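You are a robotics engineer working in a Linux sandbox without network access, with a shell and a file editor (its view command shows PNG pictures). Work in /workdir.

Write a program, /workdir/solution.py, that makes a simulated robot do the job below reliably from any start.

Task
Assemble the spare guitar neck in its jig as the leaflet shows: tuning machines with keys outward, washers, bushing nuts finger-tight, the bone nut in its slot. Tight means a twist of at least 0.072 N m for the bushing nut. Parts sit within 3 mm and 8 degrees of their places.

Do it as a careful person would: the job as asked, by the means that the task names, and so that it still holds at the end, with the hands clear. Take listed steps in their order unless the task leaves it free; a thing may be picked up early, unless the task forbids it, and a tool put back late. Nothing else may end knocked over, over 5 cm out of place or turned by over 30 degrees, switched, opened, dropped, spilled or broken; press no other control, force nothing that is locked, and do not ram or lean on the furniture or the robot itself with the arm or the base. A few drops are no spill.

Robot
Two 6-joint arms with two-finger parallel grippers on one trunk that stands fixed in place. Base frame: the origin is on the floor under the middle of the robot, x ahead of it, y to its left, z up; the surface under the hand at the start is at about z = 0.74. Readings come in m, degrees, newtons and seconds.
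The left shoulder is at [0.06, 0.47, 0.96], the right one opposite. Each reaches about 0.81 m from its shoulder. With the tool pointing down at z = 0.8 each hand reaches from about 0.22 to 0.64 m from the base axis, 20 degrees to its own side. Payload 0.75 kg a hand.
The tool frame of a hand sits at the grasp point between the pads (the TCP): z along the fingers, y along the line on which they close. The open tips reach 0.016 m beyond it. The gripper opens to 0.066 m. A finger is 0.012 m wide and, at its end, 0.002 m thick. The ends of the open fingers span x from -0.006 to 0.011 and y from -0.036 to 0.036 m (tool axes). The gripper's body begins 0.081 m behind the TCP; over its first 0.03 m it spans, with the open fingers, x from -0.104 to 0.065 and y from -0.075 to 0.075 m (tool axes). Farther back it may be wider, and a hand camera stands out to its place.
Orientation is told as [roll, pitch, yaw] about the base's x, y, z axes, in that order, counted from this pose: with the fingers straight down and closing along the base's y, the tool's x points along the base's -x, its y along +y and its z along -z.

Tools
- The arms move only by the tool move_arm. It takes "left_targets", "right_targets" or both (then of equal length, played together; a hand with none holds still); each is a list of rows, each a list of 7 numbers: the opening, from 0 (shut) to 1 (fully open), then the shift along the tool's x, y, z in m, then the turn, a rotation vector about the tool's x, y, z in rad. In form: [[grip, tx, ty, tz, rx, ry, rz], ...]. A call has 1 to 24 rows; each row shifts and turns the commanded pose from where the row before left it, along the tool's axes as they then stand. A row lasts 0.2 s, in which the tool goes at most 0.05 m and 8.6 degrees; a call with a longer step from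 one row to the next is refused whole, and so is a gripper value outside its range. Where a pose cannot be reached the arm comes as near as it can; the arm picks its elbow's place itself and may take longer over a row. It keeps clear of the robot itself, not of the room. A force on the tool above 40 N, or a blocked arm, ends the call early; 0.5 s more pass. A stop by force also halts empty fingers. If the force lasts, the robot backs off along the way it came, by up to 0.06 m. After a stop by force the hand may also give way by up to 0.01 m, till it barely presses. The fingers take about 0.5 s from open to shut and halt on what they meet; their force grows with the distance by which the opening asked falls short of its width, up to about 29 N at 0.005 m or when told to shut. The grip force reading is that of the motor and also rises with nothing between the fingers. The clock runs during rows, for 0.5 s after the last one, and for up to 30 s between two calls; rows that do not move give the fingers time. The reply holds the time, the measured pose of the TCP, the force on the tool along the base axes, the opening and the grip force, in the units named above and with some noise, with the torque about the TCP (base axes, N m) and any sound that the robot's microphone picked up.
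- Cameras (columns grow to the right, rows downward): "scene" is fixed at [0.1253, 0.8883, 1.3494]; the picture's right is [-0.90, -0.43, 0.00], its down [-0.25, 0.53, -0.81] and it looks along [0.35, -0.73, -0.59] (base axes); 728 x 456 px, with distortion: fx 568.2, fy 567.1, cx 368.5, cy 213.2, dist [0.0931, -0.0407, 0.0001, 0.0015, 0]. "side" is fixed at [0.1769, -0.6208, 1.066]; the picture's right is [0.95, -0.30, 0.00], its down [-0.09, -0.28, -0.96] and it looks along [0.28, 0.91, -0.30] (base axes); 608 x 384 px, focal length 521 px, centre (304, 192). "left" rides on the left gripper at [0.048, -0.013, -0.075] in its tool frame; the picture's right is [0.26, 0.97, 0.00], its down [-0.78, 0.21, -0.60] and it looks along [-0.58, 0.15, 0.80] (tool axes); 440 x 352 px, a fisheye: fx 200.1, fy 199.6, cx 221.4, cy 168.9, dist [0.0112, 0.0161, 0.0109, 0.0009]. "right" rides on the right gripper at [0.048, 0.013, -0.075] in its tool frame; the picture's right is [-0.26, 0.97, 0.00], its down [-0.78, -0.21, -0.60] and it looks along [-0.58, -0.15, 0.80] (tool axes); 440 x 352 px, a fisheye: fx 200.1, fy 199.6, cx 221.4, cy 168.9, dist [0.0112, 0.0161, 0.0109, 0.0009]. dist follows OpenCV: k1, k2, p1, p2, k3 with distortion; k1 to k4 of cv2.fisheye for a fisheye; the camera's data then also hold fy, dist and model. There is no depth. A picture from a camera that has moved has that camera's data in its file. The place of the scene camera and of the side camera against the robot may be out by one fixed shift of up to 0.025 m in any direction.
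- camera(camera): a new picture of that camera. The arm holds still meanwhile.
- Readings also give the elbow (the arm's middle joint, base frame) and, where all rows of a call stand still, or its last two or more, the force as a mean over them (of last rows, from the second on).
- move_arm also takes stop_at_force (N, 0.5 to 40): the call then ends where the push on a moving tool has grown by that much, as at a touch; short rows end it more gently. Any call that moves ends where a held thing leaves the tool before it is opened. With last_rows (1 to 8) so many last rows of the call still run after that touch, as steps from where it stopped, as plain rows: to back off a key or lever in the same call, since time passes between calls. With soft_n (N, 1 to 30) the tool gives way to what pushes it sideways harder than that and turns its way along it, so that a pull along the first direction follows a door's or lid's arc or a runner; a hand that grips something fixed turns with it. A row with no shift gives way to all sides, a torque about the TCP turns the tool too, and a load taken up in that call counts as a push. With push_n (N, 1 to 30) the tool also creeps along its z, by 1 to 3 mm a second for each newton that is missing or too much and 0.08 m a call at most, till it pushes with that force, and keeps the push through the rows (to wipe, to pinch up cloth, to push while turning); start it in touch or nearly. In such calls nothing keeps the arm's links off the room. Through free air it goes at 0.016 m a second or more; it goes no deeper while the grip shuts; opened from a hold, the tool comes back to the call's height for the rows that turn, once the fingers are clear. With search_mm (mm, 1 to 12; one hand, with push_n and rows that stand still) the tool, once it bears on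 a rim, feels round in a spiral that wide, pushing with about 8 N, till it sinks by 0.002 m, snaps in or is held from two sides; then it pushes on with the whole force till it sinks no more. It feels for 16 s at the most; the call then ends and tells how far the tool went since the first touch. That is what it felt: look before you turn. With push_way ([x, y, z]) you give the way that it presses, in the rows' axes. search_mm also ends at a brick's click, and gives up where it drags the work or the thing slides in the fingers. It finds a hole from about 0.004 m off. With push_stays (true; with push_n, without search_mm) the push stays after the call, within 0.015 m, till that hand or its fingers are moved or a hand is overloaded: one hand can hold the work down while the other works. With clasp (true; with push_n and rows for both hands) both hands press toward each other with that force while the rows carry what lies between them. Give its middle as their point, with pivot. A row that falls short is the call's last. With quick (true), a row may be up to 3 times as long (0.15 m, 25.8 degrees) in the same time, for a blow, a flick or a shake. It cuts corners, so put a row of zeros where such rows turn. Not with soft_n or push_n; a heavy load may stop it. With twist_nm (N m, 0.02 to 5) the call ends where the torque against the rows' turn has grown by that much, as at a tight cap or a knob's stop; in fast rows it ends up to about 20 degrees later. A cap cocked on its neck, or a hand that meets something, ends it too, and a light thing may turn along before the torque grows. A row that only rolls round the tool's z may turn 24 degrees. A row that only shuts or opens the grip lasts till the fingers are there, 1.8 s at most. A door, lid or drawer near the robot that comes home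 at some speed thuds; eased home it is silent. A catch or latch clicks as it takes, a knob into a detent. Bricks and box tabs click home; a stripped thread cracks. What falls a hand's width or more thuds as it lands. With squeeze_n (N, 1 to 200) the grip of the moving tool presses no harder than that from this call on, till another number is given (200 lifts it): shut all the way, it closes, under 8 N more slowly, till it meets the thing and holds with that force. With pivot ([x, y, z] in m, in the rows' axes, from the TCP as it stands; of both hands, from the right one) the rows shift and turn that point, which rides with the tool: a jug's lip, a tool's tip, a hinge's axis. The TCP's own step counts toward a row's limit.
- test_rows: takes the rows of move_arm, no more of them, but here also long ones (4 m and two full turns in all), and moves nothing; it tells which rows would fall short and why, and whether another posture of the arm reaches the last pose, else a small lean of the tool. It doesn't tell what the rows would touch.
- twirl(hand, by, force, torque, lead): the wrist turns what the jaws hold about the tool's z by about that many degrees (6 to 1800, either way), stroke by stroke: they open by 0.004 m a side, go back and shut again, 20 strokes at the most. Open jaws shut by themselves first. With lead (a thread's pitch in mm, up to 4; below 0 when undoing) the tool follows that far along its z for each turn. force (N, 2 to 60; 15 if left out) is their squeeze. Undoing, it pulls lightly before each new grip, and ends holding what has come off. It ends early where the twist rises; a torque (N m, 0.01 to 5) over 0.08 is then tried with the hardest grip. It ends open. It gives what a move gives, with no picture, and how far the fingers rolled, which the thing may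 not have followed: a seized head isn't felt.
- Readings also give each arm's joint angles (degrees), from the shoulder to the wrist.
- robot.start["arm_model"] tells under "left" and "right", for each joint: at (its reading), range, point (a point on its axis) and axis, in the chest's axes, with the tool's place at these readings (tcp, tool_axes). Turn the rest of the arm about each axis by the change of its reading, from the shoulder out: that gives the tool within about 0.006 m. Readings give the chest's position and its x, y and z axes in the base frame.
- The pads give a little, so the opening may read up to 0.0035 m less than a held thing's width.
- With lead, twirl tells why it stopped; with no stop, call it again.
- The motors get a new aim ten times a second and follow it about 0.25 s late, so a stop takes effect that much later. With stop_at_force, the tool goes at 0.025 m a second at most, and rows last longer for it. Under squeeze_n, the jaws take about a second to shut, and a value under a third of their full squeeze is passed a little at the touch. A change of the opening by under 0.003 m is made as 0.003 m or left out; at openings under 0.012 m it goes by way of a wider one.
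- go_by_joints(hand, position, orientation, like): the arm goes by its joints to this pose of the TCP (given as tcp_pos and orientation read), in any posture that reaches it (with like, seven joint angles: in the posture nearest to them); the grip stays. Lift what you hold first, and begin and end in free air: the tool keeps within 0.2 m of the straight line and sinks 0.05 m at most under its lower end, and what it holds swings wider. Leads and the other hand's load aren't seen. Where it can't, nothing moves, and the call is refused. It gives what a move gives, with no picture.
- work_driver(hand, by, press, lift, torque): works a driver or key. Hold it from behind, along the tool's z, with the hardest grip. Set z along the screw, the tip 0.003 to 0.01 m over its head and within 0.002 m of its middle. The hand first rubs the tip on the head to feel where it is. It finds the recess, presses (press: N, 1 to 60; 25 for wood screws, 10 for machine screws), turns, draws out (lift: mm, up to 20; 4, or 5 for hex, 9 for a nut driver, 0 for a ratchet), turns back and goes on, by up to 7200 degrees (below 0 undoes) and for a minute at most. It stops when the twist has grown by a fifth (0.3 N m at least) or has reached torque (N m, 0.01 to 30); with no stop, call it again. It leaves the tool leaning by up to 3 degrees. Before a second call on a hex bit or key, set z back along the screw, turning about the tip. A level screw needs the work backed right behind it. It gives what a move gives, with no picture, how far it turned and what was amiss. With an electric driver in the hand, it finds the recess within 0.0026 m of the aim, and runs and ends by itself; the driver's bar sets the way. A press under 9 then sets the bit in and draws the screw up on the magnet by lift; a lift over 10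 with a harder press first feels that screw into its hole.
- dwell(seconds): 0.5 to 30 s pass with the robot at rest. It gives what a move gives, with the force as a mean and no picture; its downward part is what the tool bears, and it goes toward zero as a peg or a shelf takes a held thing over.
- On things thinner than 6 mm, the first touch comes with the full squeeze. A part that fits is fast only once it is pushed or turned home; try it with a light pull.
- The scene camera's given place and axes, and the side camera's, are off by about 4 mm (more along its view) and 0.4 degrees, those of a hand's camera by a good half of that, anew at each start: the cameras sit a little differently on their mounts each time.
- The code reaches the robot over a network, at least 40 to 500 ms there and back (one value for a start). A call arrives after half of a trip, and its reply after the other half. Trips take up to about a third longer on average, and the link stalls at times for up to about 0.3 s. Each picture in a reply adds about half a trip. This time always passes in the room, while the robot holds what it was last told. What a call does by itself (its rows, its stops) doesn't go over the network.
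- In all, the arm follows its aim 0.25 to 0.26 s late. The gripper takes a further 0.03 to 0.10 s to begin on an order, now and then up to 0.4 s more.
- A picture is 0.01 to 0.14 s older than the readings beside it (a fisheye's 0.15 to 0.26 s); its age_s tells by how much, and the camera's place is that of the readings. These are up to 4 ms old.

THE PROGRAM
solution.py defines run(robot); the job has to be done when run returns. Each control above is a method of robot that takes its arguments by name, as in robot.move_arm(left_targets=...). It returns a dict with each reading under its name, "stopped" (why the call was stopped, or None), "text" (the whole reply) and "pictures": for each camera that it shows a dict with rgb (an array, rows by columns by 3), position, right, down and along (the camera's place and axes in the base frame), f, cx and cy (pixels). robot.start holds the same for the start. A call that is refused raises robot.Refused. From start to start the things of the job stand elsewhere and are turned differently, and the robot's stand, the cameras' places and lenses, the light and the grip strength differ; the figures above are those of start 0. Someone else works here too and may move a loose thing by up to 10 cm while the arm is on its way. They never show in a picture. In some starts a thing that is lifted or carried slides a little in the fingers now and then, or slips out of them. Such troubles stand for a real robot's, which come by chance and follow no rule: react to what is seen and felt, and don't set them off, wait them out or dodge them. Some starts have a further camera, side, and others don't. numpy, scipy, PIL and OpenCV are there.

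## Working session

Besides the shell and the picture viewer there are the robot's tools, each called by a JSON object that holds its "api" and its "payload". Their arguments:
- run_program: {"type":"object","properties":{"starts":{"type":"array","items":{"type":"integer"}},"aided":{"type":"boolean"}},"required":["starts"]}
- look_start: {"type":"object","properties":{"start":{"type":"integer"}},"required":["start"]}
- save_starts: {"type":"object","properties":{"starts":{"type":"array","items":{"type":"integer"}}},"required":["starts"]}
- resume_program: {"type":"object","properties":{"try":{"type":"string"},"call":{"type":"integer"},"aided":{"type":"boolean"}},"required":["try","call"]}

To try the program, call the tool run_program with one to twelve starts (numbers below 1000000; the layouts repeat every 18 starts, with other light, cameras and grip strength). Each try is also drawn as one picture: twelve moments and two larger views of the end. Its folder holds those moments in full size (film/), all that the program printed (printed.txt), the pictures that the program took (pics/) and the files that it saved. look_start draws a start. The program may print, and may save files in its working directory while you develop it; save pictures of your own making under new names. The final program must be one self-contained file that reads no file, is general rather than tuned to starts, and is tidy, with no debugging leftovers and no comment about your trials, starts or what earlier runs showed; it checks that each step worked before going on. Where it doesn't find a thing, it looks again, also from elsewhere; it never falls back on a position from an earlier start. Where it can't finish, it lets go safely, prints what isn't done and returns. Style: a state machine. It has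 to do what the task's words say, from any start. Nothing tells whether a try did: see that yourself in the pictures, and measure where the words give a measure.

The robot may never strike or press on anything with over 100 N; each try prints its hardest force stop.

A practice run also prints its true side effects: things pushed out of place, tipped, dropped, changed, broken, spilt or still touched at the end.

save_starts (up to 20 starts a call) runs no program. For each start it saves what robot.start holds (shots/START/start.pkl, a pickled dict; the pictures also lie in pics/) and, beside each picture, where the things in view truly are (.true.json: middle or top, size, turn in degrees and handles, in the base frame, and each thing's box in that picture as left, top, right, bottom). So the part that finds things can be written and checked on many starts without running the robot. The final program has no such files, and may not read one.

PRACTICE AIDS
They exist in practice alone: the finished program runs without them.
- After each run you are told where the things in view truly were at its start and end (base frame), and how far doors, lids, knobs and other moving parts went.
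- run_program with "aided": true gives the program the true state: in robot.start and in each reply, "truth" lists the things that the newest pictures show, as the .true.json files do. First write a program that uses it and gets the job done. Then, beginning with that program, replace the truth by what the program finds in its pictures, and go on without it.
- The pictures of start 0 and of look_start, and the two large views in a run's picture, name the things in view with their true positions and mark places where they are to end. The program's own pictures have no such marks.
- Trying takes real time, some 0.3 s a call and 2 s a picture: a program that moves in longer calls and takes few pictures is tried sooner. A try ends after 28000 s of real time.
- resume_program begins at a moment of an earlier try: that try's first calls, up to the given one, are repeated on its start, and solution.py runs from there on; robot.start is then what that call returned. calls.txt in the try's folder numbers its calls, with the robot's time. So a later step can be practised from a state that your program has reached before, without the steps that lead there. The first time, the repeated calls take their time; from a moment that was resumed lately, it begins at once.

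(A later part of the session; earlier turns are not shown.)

```bash
cd /workdir && cat src/e_parts.py; grep -n "on_level" -B3 -A6 src/*.py
```

```text
# ---------------------------------------------------------------- the small parts and how they are seen

class Outline:
    """Edges by which a bright metal part is recognised; either side of an edge may be the darker one.

    No point counts for more than cap, so that one strong edge of something else does not pass for the part.
    """

    def __init__(self, *solids, cap=np.inf):
        self.solids, self.cap = solids, cap
        self.points, self.ways, self.radii, self.weights = np.zeros((0, 3)), np.zeros((0, 3)), np.zeros(0), np.zeros(0)

    def _add(self, points, ways, radius, weight):
        self.points, self.ways = np.r_[self.points, points], np.r_[self.ways, ways / norm(ways)[:, None]]
        self.radii, self.weights = np.r_[self.radii, [radius] * len(ways)], np.r_[self.weights, [weight] * len(ways)]
        return self

    def rim(self, corners, height, weight=1.0, each=1):
        """A level polygon, with so many points on each side."""
        corners = np.c_[corners, np.full(len(corners), height)]
        sides = np.repeat(np.roll(corners, -1, 0) - corners, each, 0)
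        shares = np.tile((np.arange(each) + 1) / (each + 1), len(corners))[:, None]
        return self._add(np.repeat(corners, each, 0) + shares * sides, sides, 0.0, weight)

    def rod(self, start, end, radius, weight=1.0, count=6):
        points, ways = np.linspace(start, end, count), np.tile(np.subtract(end, start), (count, 1))
        return self._add(points, ways, radius, weight)._add(points, ways, -radius, weight)

    def box(self, prism, weight=1.0, each=4):
        for start, end in zip(prism.lower, prism.upper):
            self._add(np.linspace(start, end, 5)[1:-1], np.tile(end - start, (3, 1)), 0.0, weight)
        return self.rim(prism.outline, prism.bottom, weight, each).rim(prism.outline, prism.top, weight, each)

    def seen_from(self, eye):
        """Points, directions and weights of the edges that show to an eye, given in the part's own frame."""
        sideways = np.cross(self.ways, eye - self.points)
        points = self.points + self.radii[:, None] * sideways / (norm(sideways)[:, None] + 1e-9)
        distances, shown = norm(points - eye), np.ones(len(points), bool)
        for solid in self.solids:
            entries, exits = solid.crossing(eye, (points - eye) / distances[:, None])
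            shown &= np.minimum(exits.min(0), distances) - entries.max(0) < 0.8
        return points[shown], self.ways[shown], self.weights[shown]

    def evidence(self, picture, poses):
        """For some poses near the first: the sum of the picture's edges along the outline, the weight seen and that due."""
        points, ways, weights = self.seen_from(carry(inverse(poses[0]), picture.eye))
        pixels, ahead = picture.project(carry(poses[0], [points, points + 0.1 * ways]))
        shown, sums = picture.shows(pixels), np.zeros(len(poses))
        if shown.any():
            cosine, sine = np.float32((ahead - pixels)[shown].T / (norm(ahead - pixels)[shown] + 1e-9))
            right, both, down = picture.edges(picture.project_all(poses, points[shown])).transpose(2, 0, 1)
            across = np.maximum(right * sine ** 2 - both * (2 * sine * cosine) + down * cosine ** 2, 0)
            lengthwise = np.maximum(right + down - across, 0)
            sums = np.minimum(np.log((np.sqrt(across) + 0.02) / (np.sqrt(lengthwise) + 0.02)), self.cap) @ weights[shown]
        return np.broadcast_arrays(sums, weights[shown].sum(), weights.sum())


class Glint:
    """A polished part that lies on its side mirrors the table and has no clear outline.

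    Each of its pieces shows as a busy patch in calm surroundings, with a bright streak along its middle. A piece is a
    rod, given by its ends along the part's x and z and by its radius.
    """

    def __init__(self, *pieces):
        rods = [(np.linspace(start, end, 5), radius) for start, end, radius in pieces]
        self.patches = np.array([line[:, None] + np.outer((-0.8, 0, 0.8), (line[-1] - line[0])[::-1] * [-1, 1])
                                 * radius / norm(line[-1] - line[0]) for line, radius in rods])
        grid = table_grid((-20, 50, -15, 55), 2.5).reshape(-1, 3)[:, :2]
        apart = norm(grid[:, None] - self.patches.reshape(-1, 2)).min(1)
        self.ring = grid[(apart > 5) & (apart < 7)]

    def evidence(self, picture, poses):
        up = poses[0][2, :3]
        axes = np.array([np.cross(up, Z) * np.sign(up[1]), Z])
        patches, ring = (picture.project_all(poses, points.reshape(-1, 2) @ axes + 1.5 * up)
                         for points in (self.patches, self.ring))
        if not picture.shows(patches[0]).all():
            return np.broadcast_arrays(np.zeros(len(poses)), 0.0, 1.0)
        inside, outside = (np.minimum(np.log(np.sqrt(picture.edges(pixels)[..., ::2].sum(-1)) + 0.03), -1.5)
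                           for pixels in (patches, ring[:, picture.shows(ring[0])]))
        light = np.log(picture.read(patches).mean(-1) + 30).reshape(len(poses), -1, 5, 3)
        streak = np.clip(light[..., 1] - light[..., ::2].max(-1), -0.1, 0.3)
        pieces = inside.reshape(len(poses), -1, 15).mean(2) + 2 * streak.mean(2)
        return np.broadcast_arrays(1.1 * np.tanh((pieces.mean(1) + pieces.min(1)) / 2 - outside.mean(1)), 1.0, 1.0)


def outline_scores(pictures, outline, poses):
    sums, weights, due = np.sum([outline.evidence(picture, poses) for picture in pictures], 0)
    return sums / np.maximum(weights, 0.6 * due / len(pictures))


def fit_outline(pictures, outline, pose, spread, axes=np.eye(4), rounds=7, count=400):
    """The pose at which the outline suits the pictures best, and how well.

    It is sought within about this spread along and about some axes, which are given in the part's frame.
    """
    random = np.random.default_rng(0)
    mean, root = np.zeros(6), np.diag(np.asarray(spread, float))
    for index in range(rounds):
        steps = mean + random.standard_normal((count * (3 if index == 0 else 1), 6)) @ root.T
        steps[0] = mean
        moves = np.tile(np.eye(4), (len(steps), 1, 1))
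        moves[:, :3, :3], moves[:, :3, 3] = Rotation.from_rotvec(steps[:, 3:], degrees=True).as_matrix(), steps[:, :3]
        poses = pose @ axes @ moves @ inverse(axes)
        scores = outline_scores(pictures, outline, poses)
        order = np.argsort(0.01 * ((steps / (np.asarray(spread) + 1e-3)) ** 2).sum(1) - scores)
        elite = steps[order[:12]]
        mean = elite[0] if index < 2 else elite.mean(0)
        root = np.linalg.cholesky(np.cov(elite.T) + 0.12 * root @ root.T + 1e-12 * np.eye(6))
    return poses[order[0]], float(scores[order[0]])


def stadium(half_width, half_length, count=7):
    """Corners of a rectangle whose ends along y are rounded off."""
    angles = np.linspace(0, np.pi, count)
    cap = np.c_[half_width * np.cos(angles), half_length - half_width + half_width * np.sin(angles)]
    return np.r_[cap, -cap]


def grooved(block):
    """The outline of the bone nut: its long edges, its ends and the six grooves for the strings."""
    outline = Outline(block)
    for y, (height, weight) in itertools.product((-2.5, 2.5), ((block.top, 0.5), (0, 0.25))):
        outline.rod((-15.7, y, height), (15.7, y, height), 0, weight, 10)
    for x, radius in [(-21, 0), (21, 0)] + [(x, 0.5) for x in 7.05 * np.arange(-2.5, 3)]:
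        outline.rod((x, -1.5, block.top), (x, 1.5, block.top), radius, 0.35, 3)
    return outline


def grip_at(point, yaw, lean):
    """The tool with the middle of its fingertips at a point."""
    return shift(*point) @ pointing(yaw, lean) @ shift(*-TIP)


def tip_rise(lean):
    """How far the middle of a leaning fingertip lies above its lower corner."""
    return (TIP_X[1] - TIP_X[0]) / 2 * abs(np.sin(np.radians(lean)))


def lean_of(tool):
    """How far a tool whose fingers close level leans forward."""
    return np.degrees(np.arctan2(-tool[2, 0], -tool[2, 2]))


def corner_grip(height, rise, lean):
    """The tool with its fingertips' lower corner at a height, and their edge at most rise higher on the part's axis."""
    half, angle = (TIP_X[1] - TIP_X[0]) / 2, np.radians(lean)
    ahead = max(half * np.cos(angle) - rise / max(abs(np.tan(angle)), 1e-6), 0.0)
    return grip_at((np.sign(lean) * ahead, 0, height + tip_rise(lean)), 0, lean)


def laid(rotation, centre, height):
    """A posture: a part so turned, with its centre at a height over the origin."""
    return shift(z=height) @ rotation @ shift(*-np.array(centre))


class Part(Body):
    """A small part. Its origin lies in the middle of its underside; TURNS about z leave it as it was.

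    It is sought in POSTURES, on the parts board also in those ON_BOARD, and later also in those it may have FALLEN
    into; each comes with the yaws to try. It counts as seen where its OUTLINE scores SURE and its swatch lies within
    SHADES of the table's brightness. In the hand it shows its CLOSE_UP.

    The fingers come down at OPENING, within AIM of their place and PRESS beyond it, and read GRIP once they hold it.
    It may DROOP so far if it slides in them. If it lies astray, it is pinched at its HANDLE and tipped, to within
    TIPPING_SLACK of upright.
    """

    COUNT, TURNS, AIM, PRESS, SWIVEL, SURE, DROOP, TIPPING_SLACK = 6, (0,), 0.8, 0.0, 18.0, 0.8, 0.0, 0
    POSTURES, ON_BOARD, FALLEN = [(np.eye(4), range(1))], [], []
    moves = 0

    def __init__(self, pose):
        super().__init__([], self.SOLIDS)
        self.pose, self.score, self.post, self.done = pose, 0.0, None, False

    @property
    def centre(self):
        return carry(self.pose, self.CENTRE)

    @property
    def outline(self):
        return self.LYING if lying(self.pose) else self.OUTLINE

    def level_axes(self):
        """The world's axes at the part's centre, in its own frame."""
        return inverse(self.pose) @ shift(*self.centre)

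    def doubt(self):
        """Spread of a lying part's pose, in mm and degrees along and about the world's axes."""
        return np.array([0.8, 0.8, 0.3, 0, 0, 1.0])

    def turns(self, pose):
        return self.TURNS

    def grip(self, grasp):
        return self.GRIP

    def makeshifts(self):
        """Grasps that will do only for moving it."""
        return []

    def swatch(self):
        return carry(self.pose, self.SWATCH)

    def settled(self, pose):
        """The pose into which the part falls when it is let go in this one, just over the table."""
        postures = [posture @ turn(Z, angle) for posture, _ in self.POSTURES + self.FALLEN for angle in self.TURNS]
        posture = max(postures, key=lambda posture: posture[2, :3] @ pose[2, :3])
        return upright(*carry(pose, self.CENTRE)[:2], 0, heading(pose @ inverse(posture))) @ posture


def astray(pose):
    return tilt_of(pose) > 55


def lying(pose):
    return 55 < tilt_of(pose) < 125


def axis_heading(pose):
    return np.degrees(np.arctan2(pose[1, 2], pose[0, 2]))


class Machine(Part):
    """A tuning machine; its key points along x."""

    NAME, GRIP, OPENING, AIM, HEIGHT = 'tuning machine', (16.5, 21.0), 30.0, 1.2, 41.5
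    CENTRE, HANDLE, POST_GRIP, DROOP, TIPPING_SLACK = (0, 0, 5.4), (0, 0, 26), (2.5, 8.5), 22.0, 24
    SOLIDS = [Prism(rectangle(-10, 10, -10, 10), 0, 11), Prism(circle(4, 8), 11, HEIGHT),
              Prism(rectangle(10, 24, -2.5, 2.5), 4, 10), Prism(stadium(7.8, 11.3, 4) + (31, 0), 4, 10)]
    HOUSING, KEY = rectangle(-9.25, 9.25, -9.25, 9.25), stadium(7.2, 11, 9) + (31.1, 0)
    OUTLINE = (Outline(Prism(HOUSING, 0, 10.8), Prism(KEY, 5, 9.1), Prism(circle(3.8), 10.8, 14.5),
                       Prism(circle(2.4), 10.8, HEIGHT)).rim(HOUSING, 10.8, each=6).rim(KEY, 9.1).rim(KEY, 5)
               .rod((12, 0, 7.4), (21, 0, 7.4), 1.85, 0.6, 4).rod((0, 0, 19), (0, 0, 37), 2.5, 0.6))
    CLOSE_UP = copy.copy(OUTLINE).rim(circle(4.3), 10.8).rod((0, 0, 11.5), (0, 0, 14), 4.2, 1, 3).rim(circle(2, 8), 41.2)
    LYING = Glint(((-8, 5.4), (8, 5.4), 5.4), ((0, 14), (0, 40), 3), ((12, 7), (36, 7), 2.8))
    SURE, SWATCH, SHADES = 0.66, [(31, y, 8) for y in (-5, 0, 5)], (-0.8, 1)
    POSTURES = [(np.eye(4), range(0, 360, 6))]
    FALLEN = [(laid(turn(Y, -2.5) @ turn(X, roll), (0, 0, 5.4), 9.8), range(0, 360, 6)) for roll in (90, -90)]

    def grip(self, grasp):
        return self.POST_GRIP if carry(grasp, TIP)[2] > 15 else self.GRIP

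    def grasps(self, pose):
        return [grip_at((0, 0, 5.4 + tip_rise(lean)), yaw, lean) for yaw in (0, 180) for lean in range(-32, 41, 4)]

    def makeshifts(self):
        """By its post."""
        return [grip_at((0, 0, 22), yaw, lean) for yaw in range(0, 360, 30) for lean in range(-24, 37, 12)
                if not astray(self.pose)]


class Washer(Part):
    NAME, GRIP, OPENING, PRESS = 'washer', (12.5, 16.5), 21.0, 2.0
    THICKNESS, CENTRE, TURNS = 1.8, (0, 0, 0.9), range(0, 360, 24)
    SOLIDS = [Prism(circle(8.2), 0, THICKNESS)]
    OUTLINE = CLOSE_UP = LYING = Outline().rim(circle(7.9, 24), THICKNESS).rim(circle(4.6, 16), THICKNESS)
    SWATCH, SHADES = np.c_[circle(6.2, 8), np.full(8, THICKNESS)], (-0.95, 1)
    ON_BOARD = [(shift(z=PEG_SHOULDER - BOARD_TOP), range(1)), (laid(turn(Y, 35), CENTRE, 5.3), range(0, 360, 30))]

    def doubt(self):
        return np.array([0.8, 0.8, 0.6, 3, 3, 3] if tilt_of(self.pose) > 10 else [0.8, 0.8, 0, 0, 0, 0])

    def turns(self, pose):
        """A leaning washer, which slopes down along its x, is taken only by its level diameter."""
        return (0,) if tilt_of(pose) > 10 else self.TURNS

    def grasps(self, pose):
        """Only upright fingers, set down on the surface, catch the rim of a washer that lies flat."""
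        on_peg = abs(pose[2, 3] - PEG_SHOULDER) < 2
        leans = range(12, 45, 4) if tilt_of(pose) > 10 else range(0, 29 if on_peg else 1, 4)
        return [corner_grip(0.0, 0.6, lean) for lean in leans]


class Nut(Part):
    """A bushing nut, standing on its stem; two flats of its head face along y."""

    NAME, GRIP, STEM_GRIP, OPENING = 'bushing nut', (8.5, 13.2), (6.5, 8.5), 18.0
    WIDTH, HEIGHT, STEM, TURNS = 10.4, 12.0, 7.0, range(0, 360, 60)
    CENTRE = HANDLE = (0, 0, 9.75)
    SOLIDS = [Prism(circle(6.5, 6), 0, HEIGHT)]
    OUTLINE = (Outline(Prism(circle(5.95, 6), 7.5, HEIGHT), Prism(circle(3.85, 14), 0, 7.5))
               .rim(circle(5.95, 6), HEIGHT, each=4).rim(circle(3.05, 14), HEIGHT, 2).rim(circle(6.2, 6), 7.5, 0.3, each=4)
               .rim(circle(3.9, 14), 0, 0.7).rim(circle(3.05, 14), 0).rod((0, 0, 1), (0, 0, 6), 3.9, 0.5, 4))
    CLOSE_UP = OUTLINE
    ON_POST = Outline(Prism(circle(2.5), 0, 22)).rim(circle(5.95, 6), HEIGHT, each=4).rim(circle(3.05, 14), HEIGHT)
    LYING, SHADES = Glint(((0, 1), (0, 6), 3.9), ((0, 8), (0, 11), 5.4)), (-4, -0.55)
    POSTURES = [(np.eye(4), range(0, 60, 15)), (laid(turn(X, 180), CENTRE, 2.25), range(0, 60, 15))]
    FALLEN = [(laid(turn(Y, 90) @ turn(Z, 90), CENTRE, WIDTH / 2), range(0, 360, 15))]
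    strokes = 0

    def doubt(self):
        return np.array([0.8, 0.8, 0, 0, 0, 5.0])

    def swatch(self):
        """The mouth of its bore, if that faces up."""
        mouths = carry(self.pose, [(0, 0, 0), (0, 0, self.HEIGHT)])
        return mouths[mouths[:, 2] > mouths[:, 2].min() + 9]

    def grip(self, grasp):
        return self.STEM_GRIP if carry(grasp, TIP)[2] < 5 and grasp[2, 2] > 0 else self.GRIP

    def grasps(self, pose):
        return [corner_grip(self.STEM - 1, 1.0, lean) for lean in range(0, 41, 4)]

    def makeshifts(self):
        """By the fingertips' corners: from any side if it stands, and lengthwise or crosswise if it lies."""
        yaws, height = range(0, 360, 10), 2.2 if astray(self.pose) else 0.7
        if lying(self.pose):
            yaws, height = np.add.outer(range(0, 360, 90), (-15, 0, 15)).ravel() + axis_heading(self.pose), -2
        middle = inverse(self.pose) @ shift(*carry(self.pose, (0, 0, 6.5)))
        return [middle @ turn(Z, yaw) @ shift(max(lean - 20, 0) / 13) @ corner_grip(height, 0, lean)
                for yaw in yaws for lean in range(-32, 41, 4)]


class Bone(Part):
    """The bone nut; it is longest along x."""

    NAME, COUNT, GRIP, OPENING, SWIVEL, HEIGHT = 'bone nut', 1, (38.0, 44.0), 52.0, 0.0, 9.3
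    CENTRE = HANDLE = (0, 0, HEIGHT / 2)
    SOLIDS = [Prism(rectangle(-21, 21, -2.5, 2.5), 0, HEIGHT)]
    OUTLINE = CLOSE_UP = grooved(*SOLIDS)
    LYING = Outline(*SOLIDS, cap=1.5).box(*SOLIDS, each=6)
    SWATCH, SHADES = [(x, 0, 8) for x in (-14, 0, 14)], (-0.5, 1)
    POSTURES, ON_BOARD = [], [(shift(z=PEDESTAL - BOARD_TOP), range(-90, 90, 6))]
    FALLEN = [(np.eye(4), range(-90, 90, 6)), (laid(turn(X, 90), CENTRE, 2.5), range(-90, 90, 6))]

    def grasps(self, pose):
        """By its ends, above what goes into the slot."""
        return [turn(Z, yaw) @ corner_grip(5.0, 0.8, lean) for yaw in (90, -90) for lean in range(0, 41, 4)]


KINDS = (Machine, Bone, Washer, Nut)
src/a_geometry.py-163-        local = np.concatenate([flat * (np.sin(angle) / radius)[..., None], np.cos(angle)[..., None]], -1)
src/a_geometry.py-164-        return local @ self.pose[:3, :3].T
src/a_geometry.py-165-
src/a_geometry.py:166:    def on_level(self, pixels, height):
src/a_geometry.py-167-        rays = self.rays(pixels)
src/a_geometry.py-168-        return self.eye + rays * ((height - self.eye[2]) / rays[..., 2:])
src/a_geometry.py-169-
src/a_geometry.py-170-    def read(self, pixels):
src/a_geometry.py-171-        """Colours at pixels, in an array of their shape."""
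src/a_geometry.py-172-        return np.maximum(sample(self.image, pixels, cv2.INTER_CUBIC), 0)
```

```bash
cd /workdir && awk 'length>122 {print FNR": "length": "$0}' solution.py | cut -c1-170; grep -n "def grip\|def turns" solution.py
```

```text
183: 124:         tensor = cv2.GaussianBlur(cv2.resize(self._tensor(), None, fx=0.5, fy=0.5, interpolation=cv2.INTER_AREA), (0, 0), 3)
583: 127:     """Points along the fingers' outline as the hand's own camera sees it, and directions that keep the finger on the right."""
969: 129:         rest = held - backward(self.side, self.command) - self.friction.lag(self.calibration.torques(self.side, held), self.ways)
1182: 124:         """For some poses near the first: the sum of the picture's edges along the outline, the weight seen and that due."""
1422: 123:                .rim(circle(5.95, 6), HEIGHT, each=4).rim(circle(3.05, 14), HEIGHT, 2).rim(circle(6.2, 6), 7.5, 0.3, each=4)
1552: 127:         return min(clearance(points[low], needed[low], obstacles, points[:, 2].min() + 0.5), (points[:, 2] - needed).min() + 3)
1606: 125:                 best = max(best, (min(merit, self.best_turn(arm, part, grasp, pose)[0]), arm, grasp), key=lambda way: way[0])
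1696: 124:             ways += self.ways(part, lambda arm, grasp: 0.6 * self.merit(arm, part, grasp, poses, DARING), part.makeshifts())
1708: 123:                 changed = abs(tilt_of(then) - tilt_of(part.pose)) > 30 or norm(carry(then, part.CENTRE) - part.centre) > 25
1751: 125:                 tool = upright(*washer.pose[:3, 3], arm.bearing(washer.centre) + yaw) @ shift(-0.8) @ corner_grip(0, 0, lean)
1763: 127:         """Loose parts that crowd an empty pocket, and those that can hardly be taken once the machines and the neck are in."""
1808: 126:     return 20 + min(clearance(carry(one.pose, one.corners), 20, [other]) for one, other in ((first, second), (second, first)))
1844: 123:         rivals = [rival for rival in recognise(bench, pictures, type(part), places, True) if rival.score > 0.9 * part.SURE]
1873: 131:     swivelled, its_score = fit_outline([picture], part.CLOSE_UP, arm.load_pose, (1.5, 0.15, 0, 0, part.SWIVEL, 0), axes, count=800)
1941: 129:     heights = np.array([pose[2, 3] + (relief(bulk) - bulk[:, 2]).max() for pose, bulk in zip(poses, bulks)]) + 9 + arm.load.DROOP
2099: 123:              if machine.post and not stands_in_pocket(pictures, machine, FRESH_SLACK if machine is newest else POST_SLACK)]
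2186: 123:         if all(arm.reaches(shift(spare, -spare) @ pose @ grasp) for pose in (neck.pose, NECK_SEATED, resting_pose(bench))):
2376: 130:         arm.work([tool(-5 - 2 * attempt, yaw) for yaw in [yaw for yaw in swing[::-1] if yaw > 0 or attempt] + swing[1:]], pace=40)
2421: 125:         return [bench.on_headstock(nut.post, Washer.THICKNESS + 1.2, arm.bearing(nut.post) + yaw) @ corner_grip(0, 1.2, lean)
2707: 135:     taken = [other.centre for other in bench.parts] + [carry(body.pose, (*screw, 0)) for body in bench.bodies for screw in body.screws]
1268:def grip_at(point, yaw, lean):
1331:    def turns(self, pose):
1334:    def grip(self, grasp):
1380:    def grip(self, grasp):
1403:    def turns(self, pose):
1439:    def grip(self, grasp):
```

```bash
cd /workdir && grep -l on_level dev/*.py; awk 'length>120 && length<=122 {print FNR": "length": "$0}' solution.py | cut -c1-170; sed -n 180,186p solution.py; sed -n 1418,1424p solution.py
```

```text
dev/sol.py
310: 122:                 [Prism(rectangle(-41, 41, -79, 581), 10, 12, 'jig'), Prism(rectangle(-39, 39, 512, 560), 29, 31, 'felt')],
329: 122:     return Body([head, Prism(fretboard, SLOT_FLOOR, FRETBOARD_TOP, 'rosewood', 't'), Prism(shaft, 6, SLOT_FLOOR, 'maple'),
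1096: 121:         heights = np.maximum([self.aloft(pose)[2, 3] for pose in poses], np.linspace(start[2, 3], end[2, 3], len(poses)))
1191: 121:             sums = np.minimum(np.log((np.sqrt(across) + 0.02) / (np.sqrt(lengthwise) + 0.02)), self.cap) @ weights[shown]
1374: 121:     CLOSE_UP = copy.copy(OUTLINE).rim(circle(4.3), 10.8).rod((0, 0, 11.5), (0, 0, 14), 4.2, 1, 3).rim(circle(2, 8), 41.2)
1504: 122:             home = self.calibration.base @ shift(300, -380 * SIDES[other.side], 930) @ pointing(20 * SIDES[other.side], 0)
1577: 121:         So that the same way is not tried over and over, a pose of the tool counts for less each time that it has failed,
1776: 121:         """The next move for parts of one kind, if any: part, post, arm, grasp and, if it goes in two stages, a stopover.
1937: 122:         poses = [shift(*share * way) @ pose for pose, way in zip(sweep, np.linspace(tips[0], tips[-1], len(tips)) - tips)]
1980: 122:     leans = sorted(range(-32, 45, 4), key=lambda lean: abs(lean - lean_of(part.settled(part.pose) @ grasp))) * arm.holds()
2115: 121:     later = [machine for other in POSTS[POSTS.index(post):] for machine in bench.known(Machine) if machine.post == other]
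2143: 121:     sides, aside = [bench.right.gazing(np.array([5.0, 5.0, 50.0]), 195, yaw, 42) for yaw in (0, 75)], expected[0, 3] > 60
2292: 121: AIMS = [(-0.8, 0.6), (-0.8, 1.3), (-1.6, 0.8), (-0.6, 0), (0.3, 0.8), (-1.8, -0.4), (-0.6, -1), (-0.6, 2.2), (-2.6, 1.4),
2438: 121:         passed, tight = twist_nut(arm, [shift(*-bias) @ pose for pose in poses], forced or nut.strokes >= THREAD_STROKES)
2722: 121:     for part in sorted(found, key=lambda part: (not isinstance(part, Machine), 0.3 * bench.mistrust(part) - part.score)):
2723: 122:         if part.score > part.SURE and bench.missing(type(part)) and bench.mistrust(part) < credit and is_new(bench, part):

    def clutter(self):
        """How strongly edges run in all directions near each pixel, as they do on a small part."""
        tensor = cv2.GaussianBlur(cv2.resize(self._tensor(), None, fx=0.5, fy=0.5, interpolation=cv2.INTER_AREA), (0, 0), 3)
        right, both, down = tensor.transpose(2, 0, 1)
        return np.sqrt(np.maximum((right + down) / 2 - np.hypot((right - down) / 2, both), 0))

    WIDTH, HEIGHT, STEM, TURNS = 10.4, 12.0, 7.0, range(0, 360, 60)
    CENTRE = HANDLE = (0, 0, 9.75)
    SOLIDS = [Prism(circle(6.5, 6), 0, HEIGHT)]
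    OUTLINE = (Outline(Prism(circle(5.95, 6), 7.5, HEIGHT), Prism(circle(3.85, 14), 0, 7.5))
               .rim(circle(5.95, 6), HEIGHT, each=4).rim(circle(3.05, 14), HEIGHT, 2).rim(circle(6.2, 6), 7.5, 0.3, each=4)
               .rim(circle(3.9, 14), 0, 0.7).rim(circle(3.05, 14), 0).rod((0, 0, 1), (0, 0, 6), 3.9, 0.5, 4))
    CLOSE_UP = OUTLINE
```

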